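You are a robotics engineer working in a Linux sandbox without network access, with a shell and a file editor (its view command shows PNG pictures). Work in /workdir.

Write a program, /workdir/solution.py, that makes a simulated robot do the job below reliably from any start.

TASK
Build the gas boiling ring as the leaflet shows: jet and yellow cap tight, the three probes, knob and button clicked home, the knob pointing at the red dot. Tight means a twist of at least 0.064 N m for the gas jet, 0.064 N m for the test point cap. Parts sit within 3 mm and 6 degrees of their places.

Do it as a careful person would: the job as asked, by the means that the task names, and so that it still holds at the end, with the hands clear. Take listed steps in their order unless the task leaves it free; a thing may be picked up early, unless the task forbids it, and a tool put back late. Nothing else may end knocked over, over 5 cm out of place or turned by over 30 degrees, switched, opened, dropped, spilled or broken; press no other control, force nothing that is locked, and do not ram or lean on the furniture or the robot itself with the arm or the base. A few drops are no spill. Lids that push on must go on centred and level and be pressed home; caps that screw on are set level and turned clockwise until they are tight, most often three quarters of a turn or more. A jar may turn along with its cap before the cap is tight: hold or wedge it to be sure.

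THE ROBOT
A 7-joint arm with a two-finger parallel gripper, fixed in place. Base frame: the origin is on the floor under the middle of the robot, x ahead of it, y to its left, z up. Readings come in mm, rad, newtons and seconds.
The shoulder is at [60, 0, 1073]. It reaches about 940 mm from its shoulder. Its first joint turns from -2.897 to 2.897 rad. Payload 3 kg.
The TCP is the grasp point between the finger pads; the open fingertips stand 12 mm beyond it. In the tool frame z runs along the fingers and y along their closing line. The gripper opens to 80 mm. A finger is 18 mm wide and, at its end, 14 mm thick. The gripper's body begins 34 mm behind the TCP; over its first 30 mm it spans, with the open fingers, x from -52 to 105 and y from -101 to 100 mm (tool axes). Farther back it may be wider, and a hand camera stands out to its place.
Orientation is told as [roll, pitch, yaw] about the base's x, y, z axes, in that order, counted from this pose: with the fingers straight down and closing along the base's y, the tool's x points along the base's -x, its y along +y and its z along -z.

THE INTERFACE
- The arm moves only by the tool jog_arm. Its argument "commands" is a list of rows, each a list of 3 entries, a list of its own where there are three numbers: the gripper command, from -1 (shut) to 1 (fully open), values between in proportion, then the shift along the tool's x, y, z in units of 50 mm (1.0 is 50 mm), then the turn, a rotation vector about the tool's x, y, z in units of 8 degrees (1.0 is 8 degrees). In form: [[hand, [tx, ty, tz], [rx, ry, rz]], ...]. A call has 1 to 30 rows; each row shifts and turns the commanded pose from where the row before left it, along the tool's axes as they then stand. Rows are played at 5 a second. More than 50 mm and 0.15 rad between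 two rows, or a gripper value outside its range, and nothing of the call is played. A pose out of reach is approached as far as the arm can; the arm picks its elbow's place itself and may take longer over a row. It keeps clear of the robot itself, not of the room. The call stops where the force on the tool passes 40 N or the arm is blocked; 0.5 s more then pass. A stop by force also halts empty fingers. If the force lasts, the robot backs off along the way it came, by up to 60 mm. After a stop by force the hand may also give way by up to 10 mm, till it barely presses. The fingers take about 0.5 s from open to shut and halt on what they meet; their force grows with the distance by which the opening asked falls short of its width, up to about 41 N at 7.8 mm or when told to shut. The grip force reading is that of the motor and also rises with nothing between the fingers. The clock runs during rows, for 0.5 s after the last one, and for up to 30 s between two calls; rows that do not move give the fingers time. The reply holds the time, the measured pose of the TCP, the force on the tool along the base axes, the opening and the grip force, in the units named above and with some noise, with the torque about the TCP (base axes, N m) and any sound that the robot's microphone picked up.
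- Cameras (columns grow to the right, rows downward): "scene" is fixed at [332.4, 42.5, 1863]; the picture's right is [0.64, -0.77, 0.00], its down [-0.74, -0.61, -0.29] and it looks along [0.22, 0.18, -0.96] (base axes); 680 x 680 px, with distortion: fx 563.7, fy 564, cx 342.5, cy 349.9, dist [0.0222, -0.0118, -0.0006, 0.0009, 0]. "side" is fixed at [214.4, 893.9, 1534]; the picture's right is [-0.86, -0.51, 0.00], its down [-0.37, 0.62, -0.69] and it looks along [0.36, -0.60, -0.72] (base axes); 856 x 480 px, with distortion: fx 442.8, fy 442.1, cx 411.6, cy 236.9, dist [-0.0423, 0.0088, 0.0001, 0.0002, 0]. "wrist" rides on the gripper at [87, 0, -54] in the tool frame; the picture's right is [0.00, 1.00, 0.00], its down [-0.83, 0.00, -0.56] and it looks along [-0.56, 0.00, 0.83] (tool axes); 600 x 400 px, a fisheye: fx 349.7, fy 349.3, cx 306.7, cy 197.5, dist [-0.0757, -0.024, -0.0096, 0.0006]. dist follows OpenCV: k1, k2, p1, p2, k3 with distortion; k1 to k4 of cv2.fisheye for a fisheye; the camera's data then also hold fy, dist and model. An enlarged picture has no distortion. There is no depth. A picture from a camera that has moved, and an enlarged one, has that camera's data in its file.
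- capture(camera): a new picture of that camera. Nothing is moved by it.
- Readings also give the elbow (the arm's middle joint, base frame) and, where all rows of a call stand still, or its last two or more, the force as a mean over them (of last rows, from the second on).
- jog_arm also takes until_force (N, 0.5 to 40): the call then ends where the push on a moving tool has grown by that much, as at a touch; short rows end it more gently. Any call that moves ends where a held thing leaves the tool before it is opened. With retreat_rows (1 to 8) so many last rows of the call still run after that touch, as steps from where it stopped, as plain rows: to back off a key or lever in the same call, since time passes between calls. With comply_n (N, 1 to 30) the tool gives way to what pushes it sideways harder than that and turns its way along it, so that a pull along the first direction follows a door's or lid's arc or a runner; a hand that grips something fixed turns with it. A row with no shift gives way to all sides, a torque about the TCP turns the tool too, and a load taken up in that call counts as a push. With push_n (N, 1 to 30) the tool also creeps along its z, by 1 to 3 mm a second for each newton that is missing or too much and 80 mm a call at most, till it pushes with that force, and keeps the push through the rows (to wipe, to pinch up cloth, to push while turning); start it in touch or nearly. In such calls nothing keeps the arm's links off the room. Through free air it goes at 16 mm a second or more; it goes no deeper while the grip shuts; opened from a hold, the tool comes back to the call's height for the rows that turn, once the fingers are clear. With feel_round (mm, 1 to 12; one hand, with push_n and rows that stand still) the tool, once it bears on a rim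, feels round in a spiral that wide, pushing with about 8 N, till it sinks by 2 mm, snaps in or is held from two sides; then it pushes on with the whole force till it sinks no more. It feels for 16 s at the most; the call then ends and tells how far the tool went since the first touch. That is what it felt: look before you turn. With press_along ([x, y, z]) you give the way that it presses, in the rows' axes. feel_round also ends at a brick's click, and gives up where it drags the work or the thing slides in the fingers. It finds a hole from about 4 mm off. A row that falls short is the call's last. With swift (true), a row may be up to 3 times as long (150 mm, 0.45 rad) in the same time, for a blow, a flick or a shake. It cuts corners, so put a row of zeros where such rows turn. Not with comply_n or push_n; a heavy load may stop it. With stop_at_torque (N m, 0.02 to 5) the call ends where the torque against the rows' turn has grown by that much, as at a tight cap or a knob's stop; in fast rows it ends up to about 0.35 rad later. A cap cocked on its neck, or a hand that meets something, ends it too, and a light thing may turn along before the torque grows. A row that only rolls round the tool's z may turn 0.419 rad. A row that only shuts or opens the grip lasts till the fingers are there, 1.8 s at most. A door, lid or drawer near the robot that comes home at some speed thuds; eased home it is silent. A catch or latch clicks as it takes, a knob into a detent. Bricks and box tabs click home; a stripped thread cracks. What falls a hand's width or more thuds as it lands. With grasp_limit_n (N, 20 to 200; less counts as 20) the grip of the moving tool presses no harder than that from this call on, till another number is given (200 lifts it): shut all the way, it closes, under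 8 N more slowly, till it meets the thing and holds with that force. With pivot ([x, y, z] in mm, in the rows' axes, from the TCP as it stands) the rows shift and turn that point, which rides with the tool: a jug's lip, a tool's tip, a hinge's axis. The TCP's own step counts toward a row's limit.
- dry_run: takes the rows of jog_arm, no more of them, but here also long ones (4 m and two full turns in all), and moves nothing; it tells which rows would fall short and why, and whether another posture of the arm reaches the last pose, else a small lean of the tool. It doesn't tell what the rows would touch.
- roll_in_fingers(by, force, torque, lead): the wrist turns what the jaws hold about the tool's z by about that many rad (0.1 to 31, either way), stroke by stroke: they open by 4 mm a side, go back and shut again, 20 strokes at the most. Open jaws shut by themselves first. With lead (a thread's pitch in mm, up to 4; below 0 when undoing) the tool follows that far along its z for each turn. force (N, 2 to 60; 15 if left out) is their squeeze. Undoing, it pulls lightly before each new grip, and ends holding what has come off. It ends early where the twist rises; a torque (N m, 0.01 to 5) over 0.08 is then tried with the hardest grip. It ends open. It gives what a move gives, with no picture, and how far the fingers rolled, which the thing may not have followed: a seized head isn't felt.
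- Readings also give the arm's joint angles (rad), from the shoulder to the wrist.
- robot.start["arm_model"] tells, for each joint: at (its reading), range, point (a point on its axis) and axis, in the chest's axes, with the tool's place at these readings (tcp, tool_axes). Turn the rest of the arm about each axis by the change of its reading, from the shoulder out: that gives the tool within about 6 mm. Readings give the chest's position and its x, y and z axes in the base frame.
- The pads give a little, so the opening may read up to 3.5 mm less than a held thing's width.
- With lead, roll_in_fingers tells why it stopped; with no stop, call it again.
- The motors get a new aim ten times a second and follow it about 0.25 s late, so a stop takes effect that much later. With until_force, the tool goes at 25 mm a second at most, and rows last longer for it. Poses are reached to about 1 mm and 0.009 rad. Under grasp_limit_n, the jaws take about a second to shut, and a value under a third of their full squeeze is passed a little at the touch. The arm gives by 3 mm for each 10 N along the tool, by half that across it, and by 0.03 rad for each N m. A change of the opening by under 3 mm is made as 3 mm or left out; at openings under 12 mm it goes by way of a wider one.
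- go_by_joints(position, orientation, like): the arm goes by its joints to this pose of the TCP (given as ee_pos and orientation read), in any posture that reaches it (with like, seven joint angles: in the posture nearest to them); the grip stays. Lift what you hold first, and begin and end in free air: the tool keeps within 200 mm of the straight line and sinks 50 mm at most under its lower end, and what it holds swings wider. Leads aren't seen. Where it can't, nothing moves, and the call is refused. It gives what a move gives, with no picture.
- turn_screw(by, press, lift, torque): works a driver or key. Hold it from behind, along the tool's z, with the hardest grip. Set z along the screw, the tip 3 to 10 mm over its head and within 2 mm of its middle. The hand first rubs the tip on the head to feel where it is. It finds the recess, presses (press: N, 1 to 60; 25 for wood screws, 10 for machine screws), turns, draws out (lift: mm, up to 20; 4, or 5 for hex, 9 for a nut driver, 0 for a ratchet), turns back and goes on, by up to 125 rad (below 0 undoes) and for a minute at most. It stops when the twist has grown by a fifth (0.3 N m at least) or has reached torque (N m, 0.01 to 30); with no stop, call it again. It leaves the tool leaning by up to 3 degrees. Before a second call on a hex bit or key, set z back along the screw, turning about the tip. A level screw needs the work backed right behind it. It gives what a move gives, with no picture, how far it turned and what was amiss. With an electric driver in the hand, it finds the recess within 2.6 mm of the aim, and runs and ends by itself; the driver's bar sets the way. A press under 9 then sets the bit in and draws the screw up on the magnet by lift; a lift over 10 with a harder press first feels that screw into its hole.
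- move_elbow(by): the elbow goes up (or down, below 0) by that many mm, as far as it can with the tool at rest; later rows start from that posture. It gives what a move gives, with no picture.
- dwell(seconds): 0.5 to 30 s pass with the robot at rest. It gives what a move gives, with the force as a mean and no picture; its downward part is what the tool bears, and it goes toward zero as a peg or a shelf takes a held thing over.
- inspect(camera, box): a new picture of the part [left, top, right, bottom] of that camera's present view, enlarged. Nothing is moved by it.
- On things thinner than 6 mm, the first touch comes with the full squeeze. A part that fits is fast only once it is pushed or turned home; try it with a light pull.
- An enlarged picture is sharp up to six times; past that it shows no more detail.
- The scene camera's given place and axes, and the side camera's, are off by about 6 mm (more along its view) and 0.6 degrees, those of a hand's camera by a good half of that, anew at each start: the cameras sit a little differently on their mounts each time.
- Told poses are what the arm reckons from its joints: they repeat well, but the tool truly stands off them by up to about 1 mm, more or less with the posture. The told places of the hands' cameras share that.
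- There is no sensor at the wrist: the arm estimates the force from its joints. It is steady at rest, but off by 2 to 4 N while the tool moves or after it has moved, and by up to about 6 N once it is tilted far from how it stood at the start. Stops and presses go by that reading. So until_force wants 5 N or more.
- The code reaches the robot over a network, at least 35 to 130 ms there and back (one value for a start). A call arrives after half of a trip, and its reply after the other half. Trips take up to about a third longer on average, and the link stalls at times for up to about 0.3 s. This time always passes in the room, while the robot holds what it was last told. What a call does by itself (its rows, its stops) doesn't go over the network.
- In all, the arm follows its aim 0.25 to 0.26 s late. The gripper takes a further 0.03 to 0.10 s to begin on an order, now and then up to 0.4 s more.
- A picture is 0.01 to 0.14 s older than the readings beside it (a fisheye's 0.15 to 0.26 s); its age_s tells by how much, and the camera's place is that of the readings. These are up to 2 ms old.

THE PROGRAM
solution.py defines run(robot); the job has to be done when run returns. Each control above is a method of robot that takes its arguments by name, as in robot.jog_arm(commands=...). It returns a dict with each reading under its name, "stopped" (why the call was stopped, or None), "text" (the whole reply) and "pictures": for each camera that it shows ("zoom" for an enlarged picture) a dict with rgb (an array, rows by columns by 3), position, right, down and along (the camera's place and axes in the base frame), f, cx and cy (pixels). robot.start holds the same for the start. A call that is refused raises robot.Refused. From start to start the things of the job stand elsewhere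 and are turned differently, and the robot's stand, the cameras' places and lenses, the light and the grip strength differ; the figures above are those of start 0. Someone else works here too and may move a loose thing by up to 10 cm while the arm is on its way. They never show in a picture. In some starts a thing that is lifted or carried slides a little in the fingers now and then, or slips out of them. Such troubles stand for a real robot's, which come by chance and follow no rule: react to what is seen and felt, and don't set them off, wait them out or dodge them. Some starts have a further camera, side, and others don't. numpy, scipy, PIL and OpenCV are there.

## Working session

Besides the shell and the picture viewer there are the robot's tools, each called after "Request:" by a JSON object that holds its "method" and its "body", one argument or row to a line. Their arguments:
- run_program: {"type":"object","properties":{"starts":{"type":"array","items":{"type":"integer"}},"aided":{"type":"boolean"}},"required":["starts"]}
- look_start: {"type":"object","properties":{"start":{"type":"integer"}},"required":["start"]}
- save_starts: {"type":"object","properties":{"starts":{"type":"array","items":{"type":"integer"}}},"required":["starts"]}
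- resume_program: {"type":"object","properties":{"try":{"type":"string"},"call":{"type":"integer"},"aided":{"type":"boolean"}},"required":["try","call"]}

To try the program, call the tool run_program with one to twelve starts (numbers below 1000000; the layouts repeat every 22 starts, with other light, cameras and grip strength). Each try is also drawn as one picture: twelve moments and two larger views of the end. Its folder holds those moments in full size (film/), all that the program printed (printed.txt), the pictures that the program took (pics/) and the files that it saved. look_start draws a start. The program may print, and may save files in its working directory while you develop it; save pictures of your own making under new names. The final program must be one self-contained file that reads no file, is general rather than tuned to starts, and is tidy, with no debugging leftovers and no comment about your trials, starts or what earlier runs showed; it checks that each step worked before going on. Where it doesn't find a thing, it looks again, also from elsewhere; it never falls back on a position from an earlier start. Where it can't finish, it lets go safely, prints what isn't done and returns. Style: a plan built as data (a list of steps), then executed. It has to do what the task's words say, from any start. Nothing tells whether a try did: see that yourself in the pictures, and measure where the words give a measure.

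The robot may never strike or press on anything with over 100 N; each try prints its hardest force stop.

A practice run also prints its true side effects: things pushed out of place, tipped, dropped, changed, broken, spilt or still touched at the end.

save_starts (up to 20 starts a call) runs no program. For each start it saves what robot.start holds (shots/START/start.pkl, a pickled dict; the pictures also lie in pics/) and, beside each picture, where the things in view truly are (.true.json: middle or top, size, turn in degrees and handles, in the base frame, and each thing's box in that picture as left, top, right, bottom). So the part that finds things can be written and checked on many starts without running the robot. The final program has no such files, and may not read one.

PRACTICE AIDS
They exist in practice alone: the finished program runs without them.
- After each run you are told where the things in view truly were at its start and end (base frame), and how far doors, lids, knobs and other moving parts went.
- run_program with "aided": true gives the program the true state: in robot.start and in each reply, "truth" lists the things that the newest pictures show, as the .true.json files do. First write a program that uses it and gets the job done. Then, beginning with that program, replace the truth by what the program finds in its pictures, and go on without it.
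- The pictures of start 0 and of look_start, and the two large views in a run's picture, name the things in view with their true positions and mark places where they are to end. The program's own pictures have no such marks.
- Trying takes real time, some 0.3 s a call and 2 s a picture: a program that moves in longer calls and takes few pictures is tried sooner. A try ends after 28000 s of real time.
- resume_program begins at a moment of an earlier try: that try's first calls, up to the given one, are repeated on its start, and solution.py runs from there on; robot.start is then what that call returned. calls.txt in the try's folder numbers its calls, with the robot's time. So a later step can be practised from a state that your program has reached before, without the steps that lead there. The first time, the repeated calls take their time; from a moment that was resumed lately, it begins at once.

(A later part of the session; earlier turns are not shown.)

View /workdir/v/sc0.png

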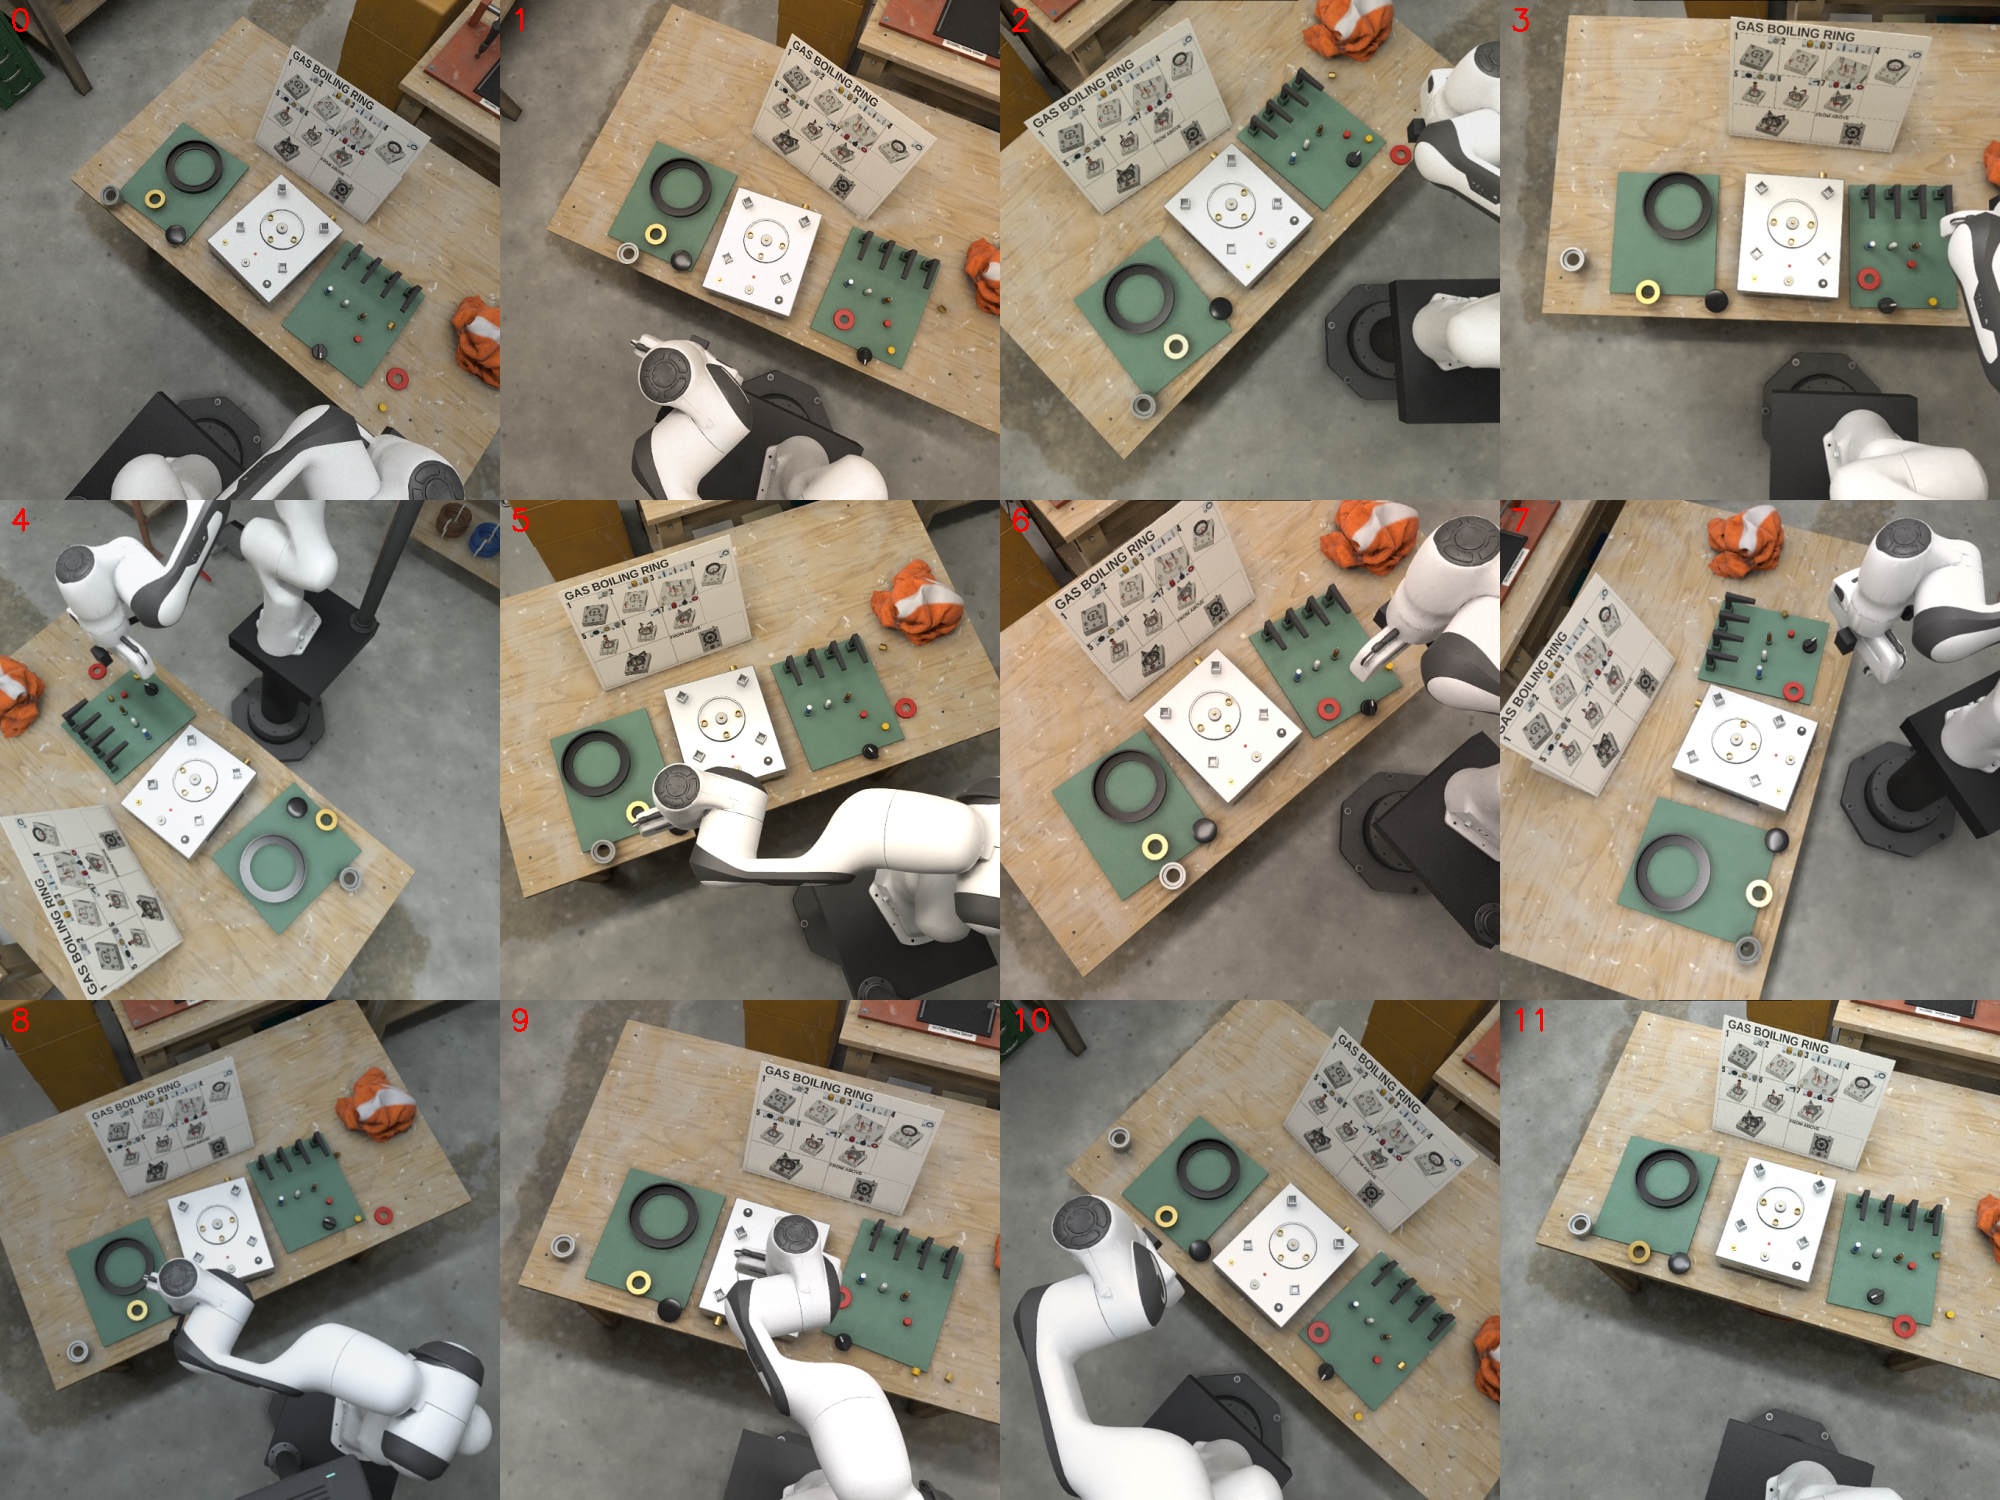

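View /workdir/v/sc1.png

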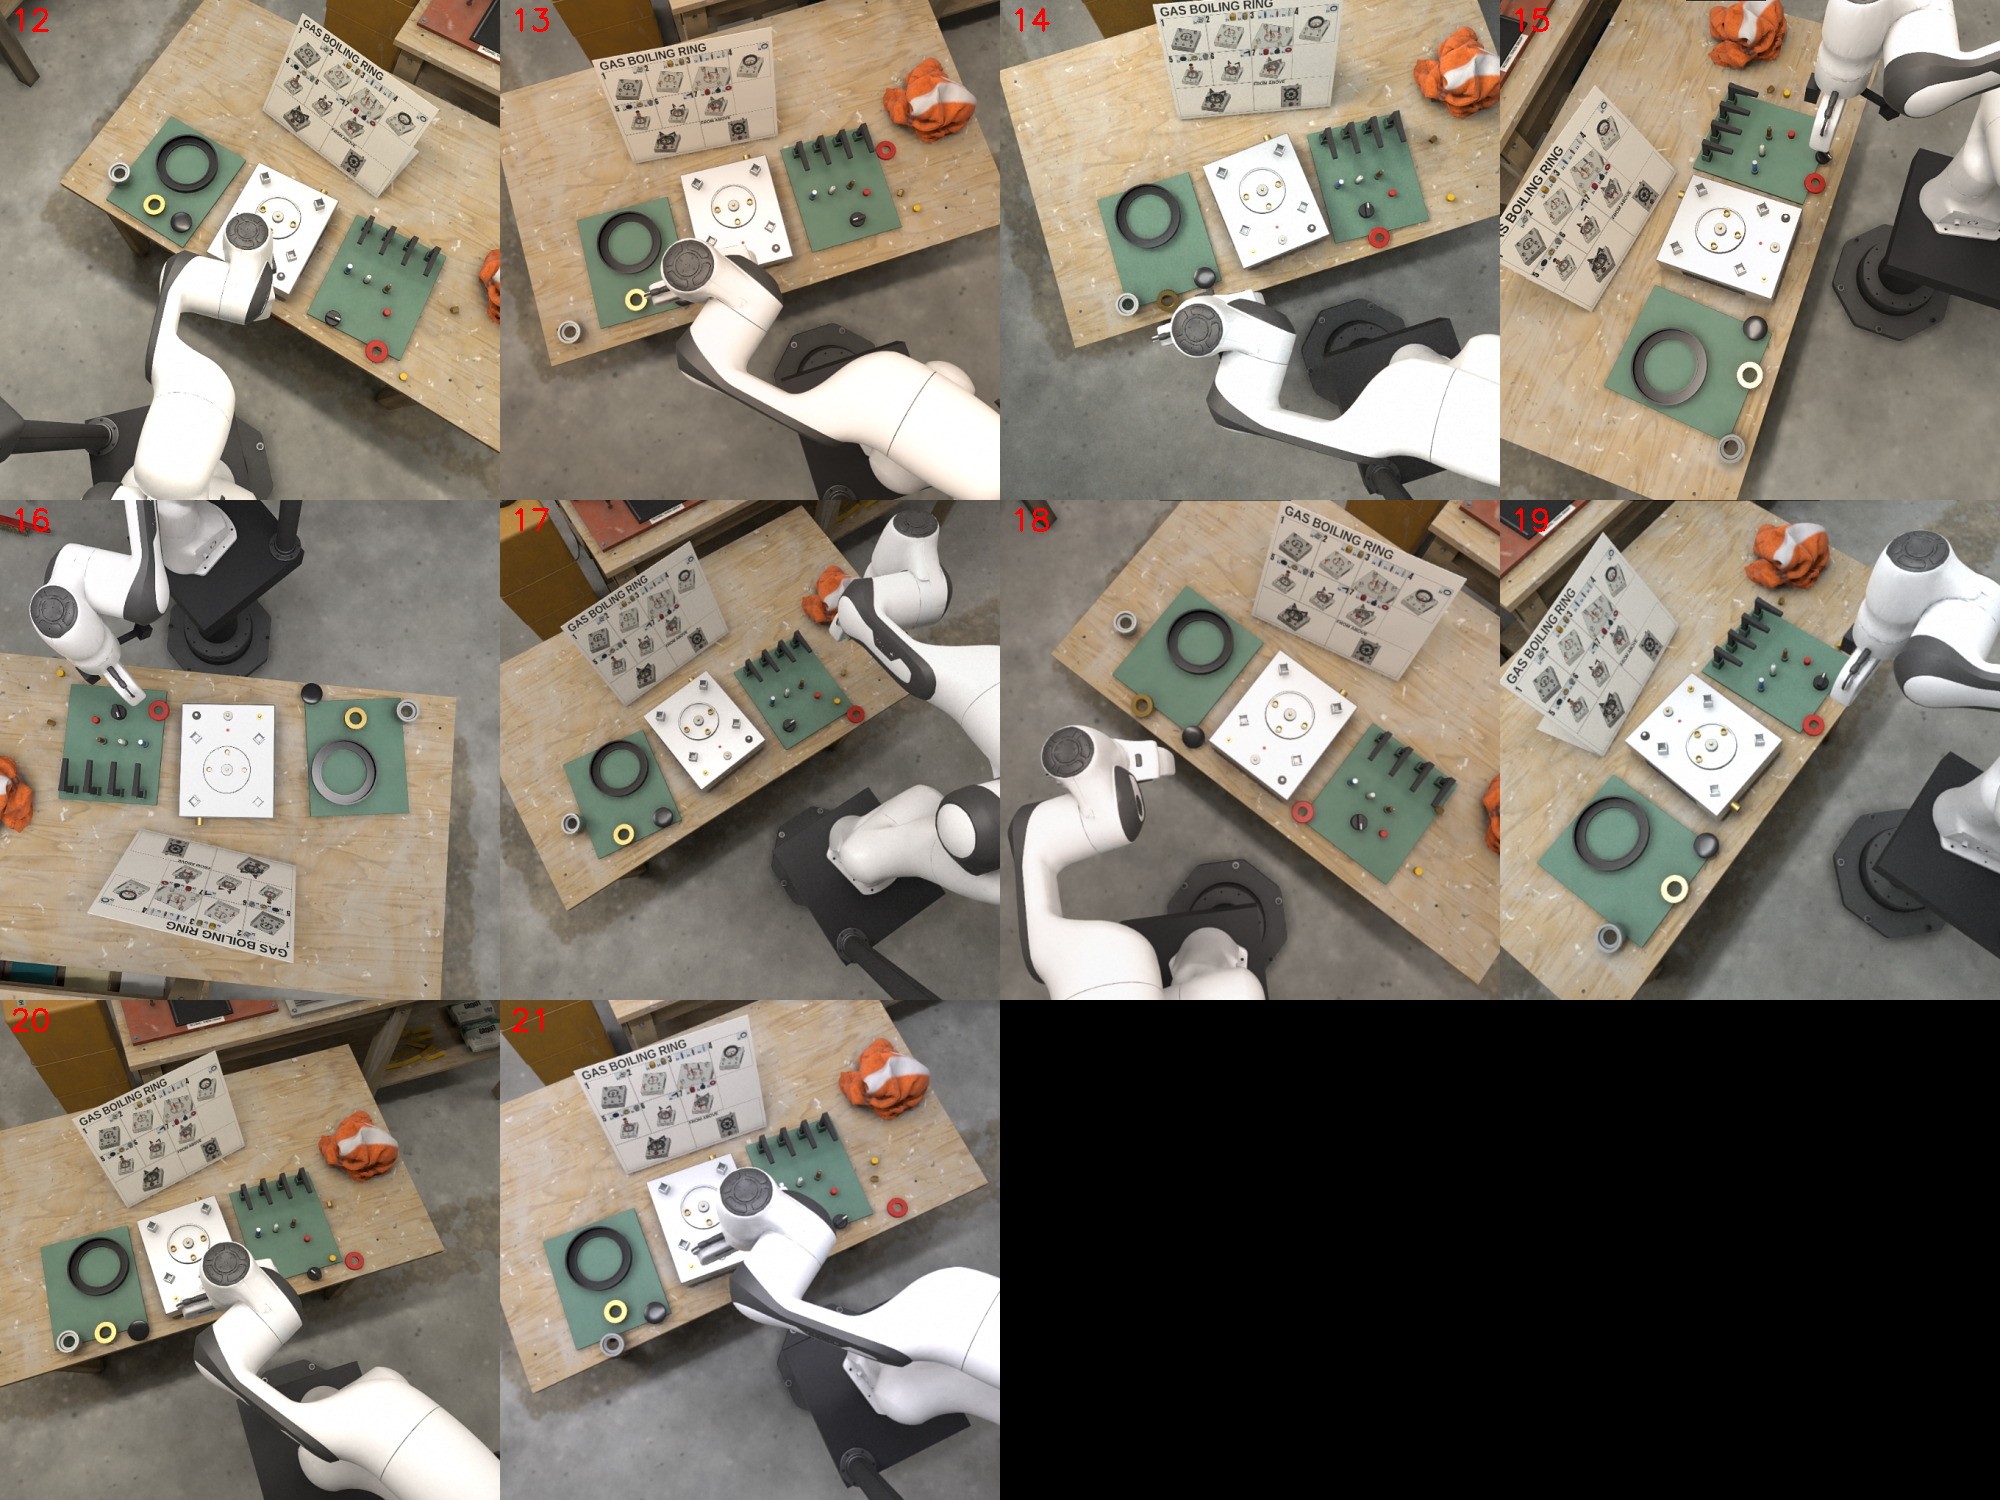

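```bash
cd /workdir; cat > /tmp/m.py <<'E'
import json,collections
D=collections.defaultdict(list)
for i in range(22):
    seen={}
    for c in ['scene','wrist','side']:
        t=json.load(open(f'shots/{i}/pics/000_{c}.true.json'))
        for th in t['things']:
            seen[(th['name'],tuple(th['centre']))]=th
    for (n,c),th in seen.items():
        D[n].append((i,th))
for n,l in D.items():
    print(n,len(l),l[0][1]['size'], set(k for _,t in l for k in t))
    if n in('pan rest',): l=l[::4]
    if n in('igniter','pilot burner'): l=l[:3]
    print('  '+'; '.join(f"{i}:{[int(x) for x in th['centre']]} y{th['yaw']:.0f} t{th['tilt']} z{th['foot_top_z'][0]:.0f}" for i,th in l))
E
python3 /tmp/m.py
```

```text
gas boiling ring 22 [240.0, 310.0, 96.0] {'box', 'centre', 'tilt', 'yaw', 'size', 'name', 'foot_top_z'}
  0:[679, 238, 788] y-96 t0 z740; 1:[526, 307, 788] y-85 t0 z740; 2:[565, -299, 788] y-135 t0 z740; 3:[548, 182, 788] y-93 t0 z740; 4:[611, 148, 788] y94 t0 z740; 5:[567, 293, 788] y-93 t0 z740; 6:[578, 348, 788] y-86 t0 z740; 7:[587, -243, 788] y-139 t0 z740; 8:[365, 560, 788] y-52 t0 z740; 9:[520, 267, 788] y89 t0 z740; 10:[560, 230, 788] y-92 t0 z740; 11:[669, 240, 788] y-90 t0 z740; 12:[370, 589, 788] y-41 t0 z740; 13:[625, 201, 788] y-93 t0 z740; 14:[610, 244, 788] y-86 t0 z740; 15:[555, 290, 788] y-90 t0 z740; 16:[347, 549, 788] y-40 t0 z740; 17:[577, 197, 788] y-84 t0 z740; 18:[598, -258, 788] y-135 t0 z740; 19:[641, 227, 788] y87 t0 z740; 20:[587, 222, 788] y-87 t0 z740; 21:[566, 250, 788] y-94 t0 z740
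spill ring 22 [173.0, 173.0, 18.0] {'box', 'centre', 'tilt', 'yaw', 'size', 'name', 'foot_top_z'}
  0:[700, 573, 757] y-87 t0 z748; 1:[597, 595, 757] y-90 t0 z748; 2:[806, -90, 757] y-141 t0 z748; 3:[613, 466, 757] y118 t0 z748; 4:[628, 449, 757] y-97 t0 z748; 5:[596, 628, 757] y76 t0 z748; 6:[604, 604, 757] y-82 t0 z748; 7:[864, -57, 757] y-137 t0 z748; 8:[177, 788, 757] y46 t0 z748; 9:[598, 551, 757] y-92 t0 z748; 10:[597, 545, 757] y-90 t0 z748; 11:[703, 563, 757] y-22 t0 z748; 12:[178, 835, 757] y-46 t0 z748; 13:[643, 501, 757] y-92 t0 z748; 14:[664, 553, 757] y-123 t0 z748; 15:[575, 621, 757] y177 t0 z748; 16:[121, 755, 757] y50 t0 z748; 17:[613, 473, 757] y-120 t0 z748; 18:[843, -72, 757] y-135 t0 z748; 19:[696, 518, 757] y-97 t0 z748; 20:[633, 491, 757] y13 t0 z748; 21:[587, 557, 757] y-93 t0 z748
burner body 22 [58.0, 55.0, 44.0] {'box', 'centre', 'tilt', 'yaw', 'size', 'name', 'foot_top_z'}
  0:[473, 680, 767] y-10 t15 z737; 1:[365, 634, 762] y-164 t0 z740; 2:[780, 157, 766] y-64 t14 z736; 3:[467, 709, 762] y-117 t0 z740; 4:[523, 610, 766] y6 t14 z737; 5:[376, 668, 767] y-178 t16 z738; 6:[376, 649, 762] y80 t0 z740; 7:[788, 163, 767] y35 t18 z734; 8:[-92, 806, 762] y-168 t0 z740; 9:[448, 752, 762] y94 t0 z740; 10:[497, 773, 762] y17 t0 z740; 11:[505, 724, 762] y101 t0 z740; 12:[-5, 832, 770] y-157 t0 z748; 13:[455, 706, 762] y137 t0 z740; 14:[452, 662, 770] y93 t0 z748; 15:[384, 733, 766] y168 t14 z736; 16:[-103, 736, 770] y-60 t0 z748; 17:[533, 654, 766] y61 t14 z736; 18:[909, 110, 762] y-57 t0 z740; 19:[543, 678, 767] y-5 t18 z737; 20:[438, 598, 770] y-171 t0 z748; 21:[363, 598, 766] y115 t13 z736
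flame ring 22 [58.0, 55.0, 19.0] {'box', 'centre', 'tilt', 'yaw', 'size', 'name', 'foot_top_z'}
  0:[546, 584, 757] y-156 t0 z748; 1:[445, 595, 757] y-90 t0 z748; 2:[711, 29, 757] y-141 t0 z748; 3:[394, 525, 757] y-33 t0 z748; 4:[439, 478, 757] y92 t0 z748; 5:[436, 564, 757] y85 t0 z748; 6:[453, 643, 757] y-94 t0 z748; 7:[712, 78, 757] y15 t0 z748; 8:[71, 700, 757] y-45 t0 z748; 9:[416, 551, 757] y-63 t0 z748; 10:[424, 533, 757] y50 t0 z748; 11:[484, 558, 754] y120 t14 z736; 12:[69, 729, 757] y-46 t0 z748; 13:[486, 522, 757] y-58 t0 z748; 14:[433, 566, 756] y153 t19 z734; 15:[394, 580, 757] y-123 t0 z748; 16:[7, 666, 757] y-37 t0 z748; 17:[430, 552, 757] y-119 t0 z748; 18:[694, 92, 754] y41 t14 z738; 19:[499, 529, 757] y123 t0 z748; 20:[437, 506, 757] y9 t0 z748; 21:[436, 566, 757] y-93 t0 z748
burner cap 22 [58.0, 58.0, 16.0] {'box', 'centre', 'tilt', 'yaw', 'size', 'name', 'foot_top_z'}
  0:[505, 466, 756] y43 t0 z748; 1:[408, 501, 756] y6 t0 z748; 2:[605, -61, 753] y-91 t22 z730; 3:[378, 359, 752] y111 t18 z734; 4:[463, 396, 756] y-96 t0 z748; 5:[378, 478, 752] y-65 t19 z732; 6:[409, 535, 756] y110 t0 z748; 7:[619, -7, 756] y-178 t0 z748; 8:[124, 597, 756] y-9 t0 z748; 9:[375, 461, 752] y85 t18 z735; 10:[416, 408, 754] y-158 t24 z731; 11:[486, 451, 749] y-136 t4 z738; 12:[130, 666, 756] y-46 t0 z748; 13:[460, 400, 756] y86 t0 z748; 14:[459, 456, 756] y82 t0 z748; 15:[417, 476, 756] y103 t0 z748; 16:[50, 540, 749] y-157 t3 z738; 17:[413, 435, 756] y-172 t0 z748; 18:[597, -26, 753] y-141 t21 z733; 19:[502, 413, 756] y-27 t0 z748; 20:[419, 421, 753] y-46 t21 z731; 21:[390, 476, 756] y-5 t0 z748
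pan rest 88 [81.0, 14.0, 80.0] {'box', 'centre', 'tilt', 'yaw', 'size', 'name', 'foot_top_z'}
  0:[749, 45, 787] y2 t2 z745; 1:[633, 68, 787] y0 t2 z745; 2:[492, -511, 787] y-43 t2 z745; 3:[622, -6, 787] y1 t2 z745; 4:[682, -69, 787] y-4 t2 z745; 5:[638, 75, 787] y0 t2 z745; 6:[649, 116, 787] y-9 t2 z745; 7:[527, -473, 787] y-42 t2 z745; 8:[587, 497, 787] y44 t2 z745; 9:[670, 36, 787] y-6 t2 z745; 10:[668, 17, 787] y-4 t2 z745; 11:[746, 39, 787] y3 t2 z745; 12:[590, 513, 787] y49 t2 z745; 13:[714, -17, 787] y-1 t2 z745; 14:[688, 40, 787] y-4 t2 z745; 15:[654, 87, 787] y-1 t2 z745; 16:[547, 438, 787] y47 t2 z745; 17:[638, -25, 787] y0 t2 z745; 18:[505, -469, 787] y-45 t2 z745; 19:[738, 18, 787] y1 t2 z745; 20:[688, 25, 787] y0 t2 z745; 21:[654, 33, 787] y-4 t2 z745
knob bezel 22 [56.0, 53.0, 8.0] {'box', 'centre', 'tilt', 'yaw', 'size', 'name', 'foot_top_z'}
  0:[587, -238, 744] y-38 t0 z740; 1:[442, 37, 752] y56 t0 z748; 2:[124, -467, 744] y137 t0 z740; 3:[443, -13, 752] y-89 t0 z748; 4:[532, -348, 744] y-127 t0 z740; 5:[467, -181, 744] y8 t0 z740; 6:[442, 119, 752] y66 t0 z748; 7:[391, -328, 752] y-149 t0 z748; 8:[593, 121, 744] y57 t0 z740; 9:[518, 78, 752] y-68 t0 z748; 10:[461, 40, 752] y-13 t0 z748; 11:[492, -132, 749] y174 t11 z739; 12:[544, 217, 751] y-47 t14 z739; 13:[683, -266, 744] y-157 t0 z740; 14:[423, -20, 749] y82 t12 z740; 15:[396, 66, 750] y51 t13 z737; 16:[398, 316, 752] y-10 t0 z748; 17:[370, -233, 749] y115 t10 z739; 18:[375, -273, 750] y-27 t14 z739; 19:[473, 15, 749] y-134 t11 z738; 20:[432, -228, 744] y-148 t0 z740; 21:[378, -236, 744] y78 t0 z740
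gas jet 22 [17.0, 15.0, 20.0] {'box', 'centre', 'tilt', 'yaw', 'size', 'name', 'foot_top_z'}
  0:[687, -148, 755] y91 t90 z748; 1:[575, -195, 747] y-24 t90 z740; 2:[296, -701, 747] y-97 t90 z740; 3:[525, -287, 747] y63 t90 z740; 4:[571, -236, 758] y-94 t0 z748; 5:[645, -191, 747] y-37 t90 z740; 6:[520, -147, 747] y-115 t90 z740; 7:[295, -549, 755] y-11 t90 z748; 8:[730, 314, 749] y55 t126 z738; 9:[403, -208, 747] y-112 t90 z740; 10:[536, -165, 755] y84 t90 z748; 11:[694, -175, 755] y29 t90 z748; 12:[769, 276, 747] y-96 t90 z740; 13:[553, -262, 747] y50 t90 z740; 14:[634, -248, 747] y27 t90 z740; 15:[600, -173, 747] y159 t90 z740; 16:[640, 160, 747] y-150 t90 z740; 17:[505, -284, 747] y-136 t90 z740; 18:[337, -605, 755] y136 t90 z748; 19:[756, -248, 747] y17 t90 z740; 20:[621, -222, 747] y-98 t90 z740; 21:[478, -216, 747] y150 t90 z740
igniter 22 [12.0, 12.0, 53.0] {'box', 'centre', 'tilt', 'yaw', 'size', 'name', 'foot_top_z'}
  0:[653, -18, 774] y-88 t0 z748; 1:[534, 9, 774] y-90 t0 z748; 2:[379, -488, 774] y-133 t0 z748
thermocouple 22 [12.0, 12.0, 56.0] {'box', 'centre', 'tilt', 'yaw', 'size', 'name', 'foot_top_z'}
  0:[654, -73, 776] y-88 t0 z748; 1:[534, -46, 776] y-90 t0 z748; 2:[341, -528, 776] y-133 t0 z748; 3:[525, -122, 776] y-89 t0 z748; 4:[576, -176, 776] y-94 t0 z748; 5:[540, -40, 776] y-90 t0 z748; 6:[534, 18, 776] y-99 t0 z748; 7:[377, -492, 776] y-132 t0 z748; 8:[597, 346, 776] y-46 t0 z748; 9:[561, -69, 776] y-96 t0 z748; 10:[561, -90, 776] y-94 t0 z748; 11:[655, -81, 776] y-87 t0 z748; 12:[613, 364, 776] y-41 t0 z748; 13:[613, -130, 776] y-91 t0 z748; 14:[582, -69, 776] y-94 t0 z748; 15:[554, -26, 776] y-91 t0 z748; 16:[563, 288, 776] y-43 t0 z748; 17:[540, -140, 776] y-90 t0 z748; 18:[354, -481, 776] y-135 t0 z748; 19:[642, -99, 776] y-89 t0 z748; 20:[590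, -90, 776] y-90 t0 z748; 21:[547, -74, 776] y-94 t0 z748
pilot burner 22 [12.0, 12.0, 50.0] {'box', 'centre', 'tilt', 'yaw', 'size', 'name', 'foot_top_z'}
  0:[651, 37, 773] y-88 t0 z748; 1:[534, 64, 773] y-90 t0 z748; 2:[416, -447, 773] y-133 t0 z748
gas knob 22 [40.0, 40.0, 28.0] {'box', 'centre', 'tilt', 'yaw', 'size', 'name', 'foot_top_z'}
  0:[509, -43, 762] y125 t0 z748; 1:[375, -46, 760] y108 t20 z738; 2:[253, -450, 762] y141 t0 z748; 3:[379, -56, 762] y-171 t0 z748; 4:[468, -170, 762] y-163 t0 z748; 5:[384, -44, 761] y-67 t24 z737; 6:[379, 43, 760] y-120 t21 z738; 7:[285, -428, 762] y103 t0 z748; 8:[510, 268, 762] y0 t0 z748; 9:[413, 45, 760] y-53 t20 z737; 10:[398, -35, 758] y95 t14 z739; 11:[544, -48, 762] y44 t0 z748; 12:[459, 322, 762] y-128 t0 z748; 13:[516, -118, 762] y1 t0 z748; 14:[502, -10, 762] y-103 t0 z748; 15:[396, -14, 760] y68 t21 z738; 16:[484, 252, 762] y-18 t0 z748; 17:[450, -34, 762] y-175 t0 z748; 18:[332, -406, 762] y82 t0 z748; 19:[524, -94, 762] y-168 t0 z748; 20:[426, -100, 759] y-54 t16 z738; 21:[407, -72, 762] y-169 t0 z748
spark button 22 [18.0, 18.0, 16.0] {'box', 'centre', 'tilt', 'yaw', 'size', 'name', 'foot_top_z'}
  0:[600, -99, 756] y-88 t0 z748; 1:[479, -71, 756] y-90 t0 z748; 2:[268, -520, 756] y-147 t0 z748; 3:[482, -117, 756] y136 t0 z748; 4:[536, -217, 756] y145 t0 z748; 5:[485, -65, 756] y-90 t0 z748; 6:[476, 2, 756] y-99 t0 z748; 7:[312, -483, 756] y85 t0 z748; 8:[575, 290, 756] y-46 t0 z748; 9:[503, -88, 756] y-96 t0 z748; 10:[505, -111, 756] y-94 t0 z748; 11:[647, -119, 756] y-3 t0 z748; 12:[596, 306, 756] y-41 t0 z748; 13:[581, -167, 756] y-61 t0 z748; 14:[526, -91, 756] y-94 t0 z748; 15:[498, -50, 756] y-91 t0 z748; 16:[543, 231, 756] y-43 t0 z748; 17:[485, -165, 756] y-90 t0 z748; 18:[297, -460, 756] y-135 t0 z748; 19:[588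, -126, 756] y-89 t0 z748; 20:[535, -115, 756] y-90 t0 z748; 21:[491, -95, 756] y-94 t0 z748
```

```bash
cd /workdir; cat > solution.py <<'E'
import numpy as np, cv2
def run(robot):
    def save(r,name):
        p=r['pictures']
        for k,v in p.items():
            cv2.imwrite(f'{name}_{k}.png',v['rgb'][:,:,::-1]); print(name,k,{a:b for a,b in v.items() if a!='rgb'},v['rgb'].shape)
        print(r['text'])
    print([m for m in dir(robot) if not m.startswith('_')])
    print(robot.start.get('truth'))
    save(robot.inspect(camera='scene',box=[340,50,600,310]),'leaf')
    save(robot.inspect(camera='scene',box=[270,230,480,440]),'base')
    r=robot.go_by_joints(position=[750,150,1000],orientation=[0,-0.4,0]); save(r,'go')
    save(robot.capture(camera='wrist'),'w1')
    r=robot.jog_arm(commands=[[1,[0,0,0],[0,0,0]]]); save(r,'jog'); print({k:v for k,v in r.items() if k not in('pictures','text')})
E
```

```text
(no output)
```

Request:
{"method": "run_program", "body": {
  "starts": [0],
  "aided": true
}}

```text
start 0: the program ran to its end; ended at 5 s after 5 calls; force stops 0; side effects: none; picture: runs/003_start0/film.png
truly, at the start (base frame, mm): gas boiling ring middle [679.0, 238.0, 788.0], turned -96.0 degrees; spill ring middle [700.0, 573.0, 757.0], turned -87.0 degrees; burner body middle [473.0, 680.0, 767.0], turned -10.0 degrees; flame ring middle [546.0, 584.0, 757.0], turned -156.0 degrees; burner cap middle [505.0, 466.0, 756.0], turned 43.0 degrees; pan rest middle [749.0, 45.0, 787.0], turned 2.0 degrees; pan rest middle [751.0, -15.0, 787.0], turned 2.0 degrees; pan rest middle [753.0, -75.0, 787.0], turned 2.0 degrees; pan rest middle [754.0, -135.0, 787.0], turned 2.0 degrees; knob bezel middle [587.0, -238.0, 744.0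], turned -38.0 degrees; gas jet middle [687.0, -148.0, 755.0], turned 91.0 degrees; igniter middle [653.0, -18.0, 774.0], turned -88.0 degrees; thermocouple middle [654.0, -73.0, 776.0], turned -88.0 degrees; pilot burner middle [651.0, 37.0, 773.0], turned -88.0 degrees; gas knob middle [509.0, -43.0, 762.0], turned 125.0 degrees; spark button middle [600.0, -99.0, 756.0], turned -88.0 degrees
truly, at the end (base frame, mm): gas boiling ring middle [679.0, 238.0, 788.0], turned -96.0 degrees; spill ring middle [700.0, 573.0, 757.0], turned -87.0 degrees; burner body middle [473.0, 680.0, 767.0], turned -10.0 degrees; flame ring middle [546.0, 584.0, 757.0], turned -156.0 degrees; burner cap middle [505.0, 466.0, 756.0], turned 43.0 degrees; pan rest middle [749.0, 45.0, 787.0], turned 2.0 degrees; pan rest middle [751.0, -15.0, 787.0], turned 2.0 degrees; pan rest middle [753.0, -75.0, 787.0], turned 2.0 degrees; pan rest middle [754.0, -135.0, 787.0], turned 2.0 degrees; knob bezel middle [587.0, -238.0, 744.0], turned -38.0 degrees; gas jet middle [687.0, -148.0, 755.0], turned 91.0 degrees; igniter middle [653.0, -18.0, 774.0], turned -88.0 degrees; thermocouple middle [654.0, -73.0, 776.0], turned -88.0 degrees; pilot burner middle [651.0, 37.0, 773.0], turned -88.0 degrees; gas knob middle [509.0, -43.0, 762.0], turned 125.0 degrees; spark button middle [600.0, -99.0, 756.0], turned -88.0 degrees
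293, 0.389, -0.075, 1.859, -0.133, 0.51, 0.328], 'elbow': [249.1, 49.9, 1334.1], "joints allow a turn about the tool's z of": [2.443, -4.363], 'chest position': [0.0, 0.1, 1073.0], 'chest axes': [[1.0, -0.0001, 0.0], [0.0001, 1.0, 0.0], [0.0, 0.0, 1.0]], 'truth': [{'name': 'gas boiling ring', 'centre': [679.0, 238.0, 788.0], 'size': [240.0, 310.0, 96.0], 'yaw': -96.0, 'tilt': 0, 'foot_top_z': [740.0, 836.0]}, {'name': 'spill ring', 'centre': [700.0, 573.0, 757.0], 'size': [173.0, 173.0, 18.0], 'yaw': -87.0, 'tilt': 0, 'foot_top_z': [748.0, 766.0]}, {'name': 'burner body', 'centre': [473.0, 680.0, 767.0], 'size': [58.0, 55.0, 44.0], 'yaw': -10.0, 'tilt': 15, 'foot_top_z': [737.0, 796.0]}, {'name': 'flame ring', 'centre': [546.0, 584.0, 757.0], 'size': [58.0, 55.0, 19.0], 'yaw': -156.0, 'tilt': 0, 'foot_top_z': [748.0, 767.0]}, {'name': 'burner cap', 'centre': [505.0, 466.0, 756.0], 'size': [58.0, 58.0, 16.0], 'yaw': 43.0, 'tilt': 0, 'foot_top_z': [748.0, 764.0]}, {'name': 'pan rest', 'centre': [749.0, 45.0, 787.0], 'size': [81.0, 14.0, 80.0], 'yaw': 2.0, 'tilt': 2, 'foot_top_z': [745.0, 828.0]}, {'name': 'pan rest', 'centre': [751.0, -15.0, 787.0], 'size': [81.0, 14.0, 80.0], 'yaw': 2.0, 'tilt': 2, 'foot_top_z': [745.0, 828.0]}, {'name': 'pan rest', 'centre': [753.0, -75.0, 787.0], 'size': [81.0, 14.0, 80.0], 'yaw': 2.0, 'tilt': 2, 'foot_top_z': [745.0, 828.0]}, {'name': 'pan rest', 'centre': [754.0, -135.0, 787.0], 'size': [81.0, 14.0, 80.0], 'yaw': 2.0, 'tilt': 2, 'foot_top_z': [745.0, 828.0]}, {'name': 'knob bezel', 'centre': [587.0, -238.0, 744.0], 'size': [56.0, 53.0, 8.0], 'yaw': -38.0, 'tilt': 0, 'foot_top_z': [740.0, 748.0]}, {'name': 'gas jet', 'centre': [687.0, -148.0, 755.0], 'size': [17.0, 15.0, 20.0], 'yaw': 91.0, 'tilt': 90, 'foot_top_z': [748.0, 763.0]}, {'name':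 'igniter', 'centre': [653.0, -18.0, 774.0], 'size': [12.0, 12.0, 53.0], 'yaw': -88.0, 'tilt': 0, 'foot_top_z': [748.0, 801.0]}, {'name': 'thermocouple', 'centre': [654.0, -73.0, 776.0], 'size': [12.0, 12.0, 56.0], 'yaw': -88.0, 'tilt': 0, 'foot_top_z': [748.0, 804.0]}, {'name': 'pilot burner', 'centre': [651.0, 37.0, 773.0], 'size': [12.0, 12.0, 50.0], 'yaw': -88.0, 'tilt': 0, 'foot_top_z': [748.0, 798.0]}, {'name': 'gas knob', 'centre': [509.0, -43.0, 762.0], 'size': [40.0, 40.0, 28.0], 'yaw': 125.0, 'tilt': 0, 'foot_top_z': [748.0, 776.0]}, {'name': 'spark button', 'centre': [600.0, -99.0, 756.0], 'size': [18.0, 18.0, 16.0], 'yaw': -88.0, 'tilt': 0, 'foot_top_z': [748.0, 764.0]}]}
```

```bash
cd /workdir; ls -R runs/003_start0 | head -50; cat runs/003_start0/calls.txt; cut -c1-600 runs/003_start0/printed.txt | head -80
```

```text
runs/003_start0:
base_zoom.png
calls.txt
film
film.png
leaf_zoom.png
pics
printed.txt
solution.py
w1_wrist.png

runs/003_start0/film:
00_0s.png
01_0s.png
02_0s.png
03_0s.png
04_0s.png
05_0s.png
06_5s.png
07_5s.png
08_5s.png
09_5s.png
10_5s.png
11_5s.png

runs/003_start0/pics:
000_scene.json
000_scene.png
000_side.json
000_side.png
000_wrist.json
000_wrist.png
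001_zoom.json
001_zoom.png
002_zoom.json
002_zoom.png
004_wrist.json
004_wrist.png
1 0.1 s inspect
2 0.1 s inspect
3 3.1 s go_by_joints
4 3.2 s capture
5 4.7 s jog_arm
['Refused', 'start']
[{'name': 'gas boiling ring', 'centre': [679.0, 238.0, 788.0], 'size': [240.0, 310.0, 96.0], 'yaw': -96.0, 'tilt': 0, 'foot_top_z': [740.0, 836.0]}, {'name': 'spill ring', 'centre': [700.0, 573.0, 757.0], 'size': [173.0, 173.0, 18.0], 'yaw': -87.0, 'tilt': 0, 'foot_top_z': [748.0, 766.0]}, {'name': 'burner body', 'centre': [473.0, 680.0, 767.0], 'size': [58.0, 55.0, 44.0], 'yaw': -10.0, 'tilt': 15, 'foot_top_z': [737.0, 796.0]}, {'name': 'flame ring', 'centre': [546.0, 584.0, 757.0], 'size': [58.0, 55.0, 19.0], 'yaw': -156.0, 'tilt': 0, 'foot_top_z': [748.0, 767.0]}, {'name': 'burner cap', 'ce
leaf zoom {'position': array([ 332.4,   42.5, 1863. ]), 'right': array([ 0.6369, -0.771 ,  0.    ]), 'down': array([-0.7388, -0.6103, -0.2859]), 'along': array([ 0.2205,  0.1821, -0.9582]), 'f': 1481.6, 'cx': 6.8, 'cy': 783.3, 'age_s': 0.109} (680, 680, 3)
2.63 times; it has an f, cx and cy of its own
base zoom {'position': array([ 332.4,   42.5, 1863. ]), 'right': array([ 0.6369, -0.771 ,  0.    ]), 'down': array([-0.7388, -0.6103, -0.2859]), 'along': array([ 0.2205,  0.1821, -0.9582]), 'f': 1827.7, 'cx': 235.0, 'cy': 388.0, 'age_s': 0.057} (680, 680, 3)
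3.24 times; it has an f, cx and cy of its own
clock: 3.1
ee_pos: [749.9, 149.2, 999.7]
orientation: [-0.007, -0.4, 0.003]
force: [0.3, -0.4, -0.4]
torque: [0.17, 0.13, -0.01]
grip_width: 79.9
finger_force: 0.1
joint angles: [0.29, 0.387, -0.075, 1.862, -0.131, 0.508, 0.326]
elbow: [249.0, 49.9, 1335.0]
chest position: [0.0, 0.1, 1073.0]
chest axes: [[1.0, 0.0, 0.0], [0.0, 1.0, 0.0], [0.0, 0.0, 1.0]]
w1 wrist {'position': array([ 648.3,  149.2, 1015.8]), 'right': array([ 0.    ,  1.    , -0.0062]), 'down': array([0.5427, 0.0052, 0.8399]), 'along': array([ 0.8399, -0.0034, -0.5426]), 'f': 349.7, 'cx': 306.7, 'cy': 197.5, 'fy': 349.3, 'dist': array([-0.0757, -0.024 , -0.0096,  0.0006]), 'model': 'fisheye', 'age_s': 0.177} (400, 600, 3)
taken
clock: 4.7
ee_pos: [750.2, 150.6, 999.9]
orientation: [-0.007, -0.4, 0.003]
force: [0.7, -1.1, 0.3]
mean force: [0.36, -0.48, -0.36]
torque: [0.26, 0.15, 0.0]
grip_width: 79.9
finger_force: 0.0
joint angles: [0.293, 0.389, -0.075, 1.859, -0.133, 0.51, 0.328]
elbow: [249.1, 49.9, 1334.1]
joints allow a turn about the tool's z of: [2.443, -4.363]
chest position: [0.0, 0.1, 1073.0]
chest axes: [[1.0, -0.0001, 0.0], [0.0001, 1.0, 0.0], [0.0, 0.0, 1.0]]
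{'stopped': None, 'clock': 4.7, 'ee_pos': [750.2, 150.6, 999.9], 'orientation': [-0.007, -0.4, 0.003], 'force': [0.7, -1.1, 0.3], 'mean force': [0.36, -0.48, -0.36], 'torque': [0.26, 0.15, 0.0], 'grip_width': 79.9, 'finger_force': 0.0, 'joint angles': [0.293, 0.389, -0.075, 1.859, -0.133, 0.51, 0.328], 'elbow': [249.1, 49.9, 1334.1], "joints allow a turn about the tool's z of": [2.443, -4.363], 'chest position': [0.0, 0.1, 1073.0], 'chest axes': [[1.0, -0.0001, 0.0], [0.0001, 1.0, 0.0], [0.0, 0.0, 1.0]], 'truth': [{'name': 'gas boiling ring', 'centre': [679.0, 238.0, 788.0], 'size': [240.0, 31
```

View /workdir/runs/003_start0/film.png

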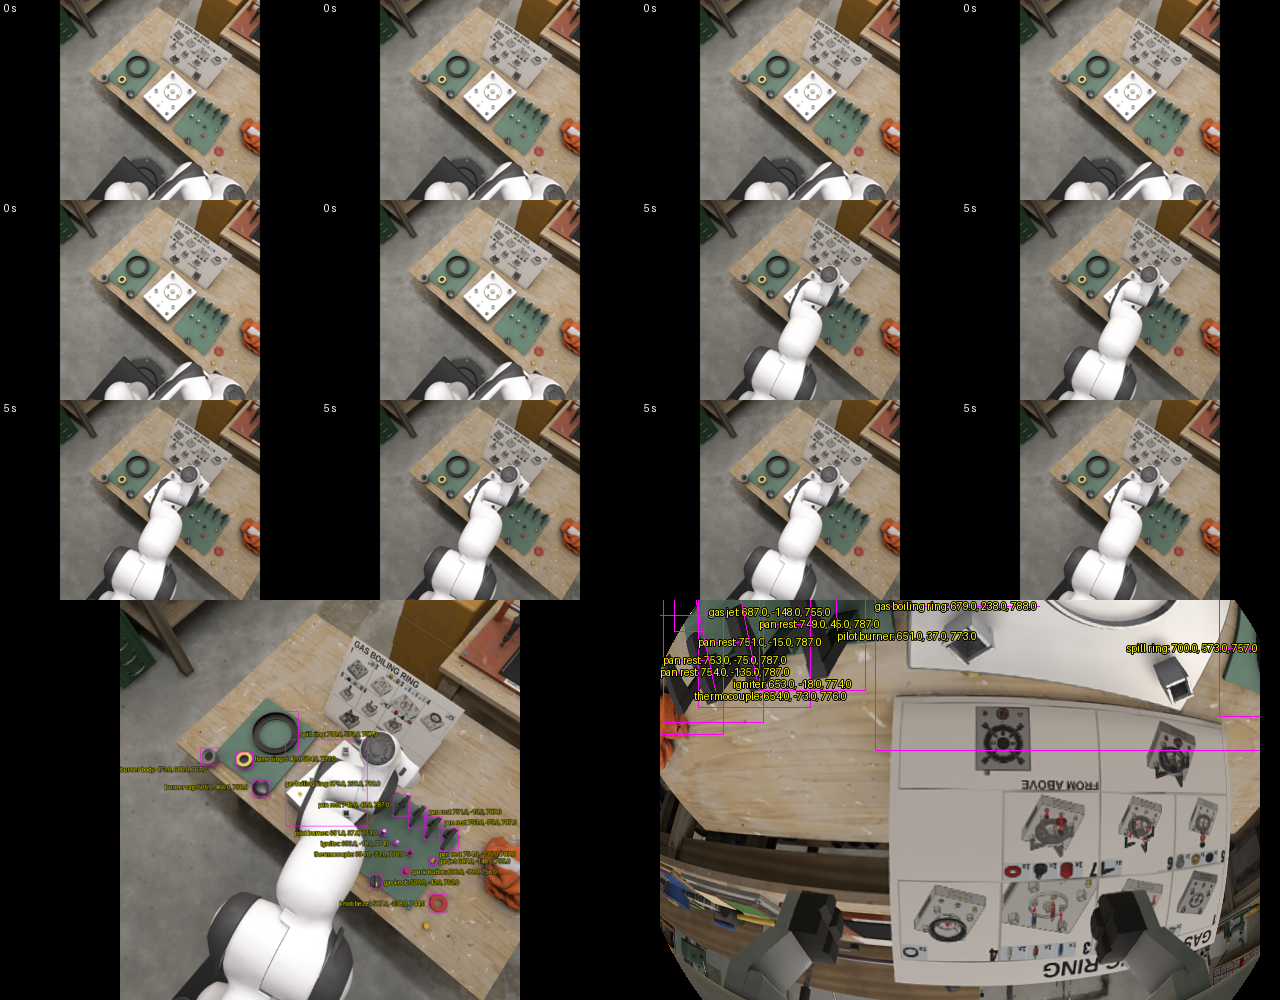

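```bash
cd /workdir; cat > solution.py <<'E'
import numpy as np, cv2
def run(robot):
    def save(r,name):
        p=r['pictures']
        for k,v in p.items():
            cv2.imwrite(f'{name}.png',v['rgb'][::-1,::-1,::-1]); print(name,k,v['f'],v['rgb'].shape)
    r=robot.go_by_joints(position=[720,200,1030],orientation=[0,-0.5,0]); print(r['text'])
    save(robot.capture(camera='wrist'),'w1')
    for i,(x,y) in enumerate([(x,y) for y in (90,160,230) for x in (200,280,360,440)]):
        save(robot.inspect(camera='wrist',box=[x,y,x+100,y+100]),f'z{i}')
E
```

```text
(no output)
```

Request:
{"method": "run_program", "body": {
  "starts": [0]
}}

```text
start 0: the program ran to its end; ended at 3 s after 14 calls; force stops 0; side effects: none; picture: runs/004_start0/film.png
truly, at the start (base frame, mm): gas boiling ring middle [679.0, 238.0, 788.0], turned -96.0 degrees; spill ring middle [700.0, 573.0, 757.0], turned -87.0 degrees; burner body middle [473.0, 680.0, 767.0], turned -10.0 degrees; flame ring middle [546.0, 584.0, 757.0], turned -156.0 degrees; burner cap middle [505.0, 466.0, 756.0], turned 43.0 degrees; pan rest middle [749.0, 45.0, 787.0], turned 2.0 degrees; pan rest middle [751.0, -15.0, 787.0], turned 2.0 degrees; pan rest middle [753.0, -75.0, 787.0], turned 2.0 degrees; pan rest middle [754.0, -135.0, 787.0], turned 2.0 degrees; knob bezel middle [587.0, -238.0, 744.0], turned -38.0 degrees; gas jet middle [687.0, -148.0, 755.0], turned 91.0 degrees; igniter middle [653.0, -18.0, 774.0], turned -88.0 degrees; thermocouple middle [654.0, -73.0, 776.0], turned -88.0 degrees; pilot burner middle [651.0, 37.0, 773.0], turned -88.0 degrees; gas knob middle [509.0, -43.0, 762.0], turned 125.0 degrees; spark button middle [600.0, -99.0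, 756.0], turned -88.0 degrees
truly, at the end (base frame, mm): gas boiling ring middle [679.0, 238.0, 788.0], turned -96.0 degrees; spill ring middle [700.0, 573.0, 757.0], turned -87.0 degrees; burner body middle [473.0, 680.0, 767.0], turned -10.0 degrees; flame ring middle [546.0, 584.0, 757.0], turned -156.0 degrees; burner cap middle [505.0, 466.0, 756.0], turned 43.0 degrees; pan rest middle [749.0, 45.0, 787.0], turned 2.0 degrees; pan rest middle [751.0, -15.0, 787.0], turned 2.0 degrees; pan rest middle [753.0, -75.0, 787.0], turned 2.0 degrees; pan rest middle [754.0, -135.0, 787.0], turned 2.0 degrees; knob bezel middle [587.0, -238.0, 744.0], turned -38.0 degrees; gas jet middle [687.0, -148.0, 755.0], turned 91.0 degrees; igniter middle [653.0, -18.0, 774.0], turned -88.0 degrees; thermocouple middle [654.0, -73.0, 776.0], turned -88.0 degrees; pilot burner middle [651.0, 37.0, 773.0], turned -88.0 degrees; gas knob middle [509.0, -43.0, 762.0], turned 125.0 degrees; spark button middle [600.0, -99.0, 756.0], turned -88.0 degrees
clock: 2.3
ee_pos: [720.1, 200.5, 1029.6]
orientation: [-0.003, -0.496, 0.0]
force: [0.8, -1.2, 1.0]
torque: [0.34, 0.02, 0.03]
grip_width: 79.9
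finger_force: 0.1
joint angles: [0.546, 0.295, -0.255, 1.967, -0.192, 0.424, 0.475]
elbow: [215.0, 69.9, 1352.0]
chest position: [0.1, 0.2, 1073.0]
chest axes: [[1.0, 0.0003, -0.0001], [-0.0003, 1.0, 0.0], [0.0001, 0.0, 1.0]]
w1 wrist 349.7 (400, 600, 3)
z0 zoom 1915.8 (600, 600, 3)
z1 zoom 1963.4 (600, 600, 3)
z2 zoom 1726.2 (600, 600, 3)
z3 zoom 1224.2 (600, 600, 3)
z4 zoom 1980.8 (600, 600, 3)
z5 zoom 2037.9 (600, 600, 3)
z6 zoom 1812.4 (600, 600, 3)
z7 zoom 1332.3 (600, 600, 3)
z8 zoom 1822.2 (600, 600, 3)
z9 zoom 1880.9 (600, 600, 3)
z10 zoom 1664.1 (600, 600, 3)
z11 zoom 1143.9 (600, 600, 3)
```

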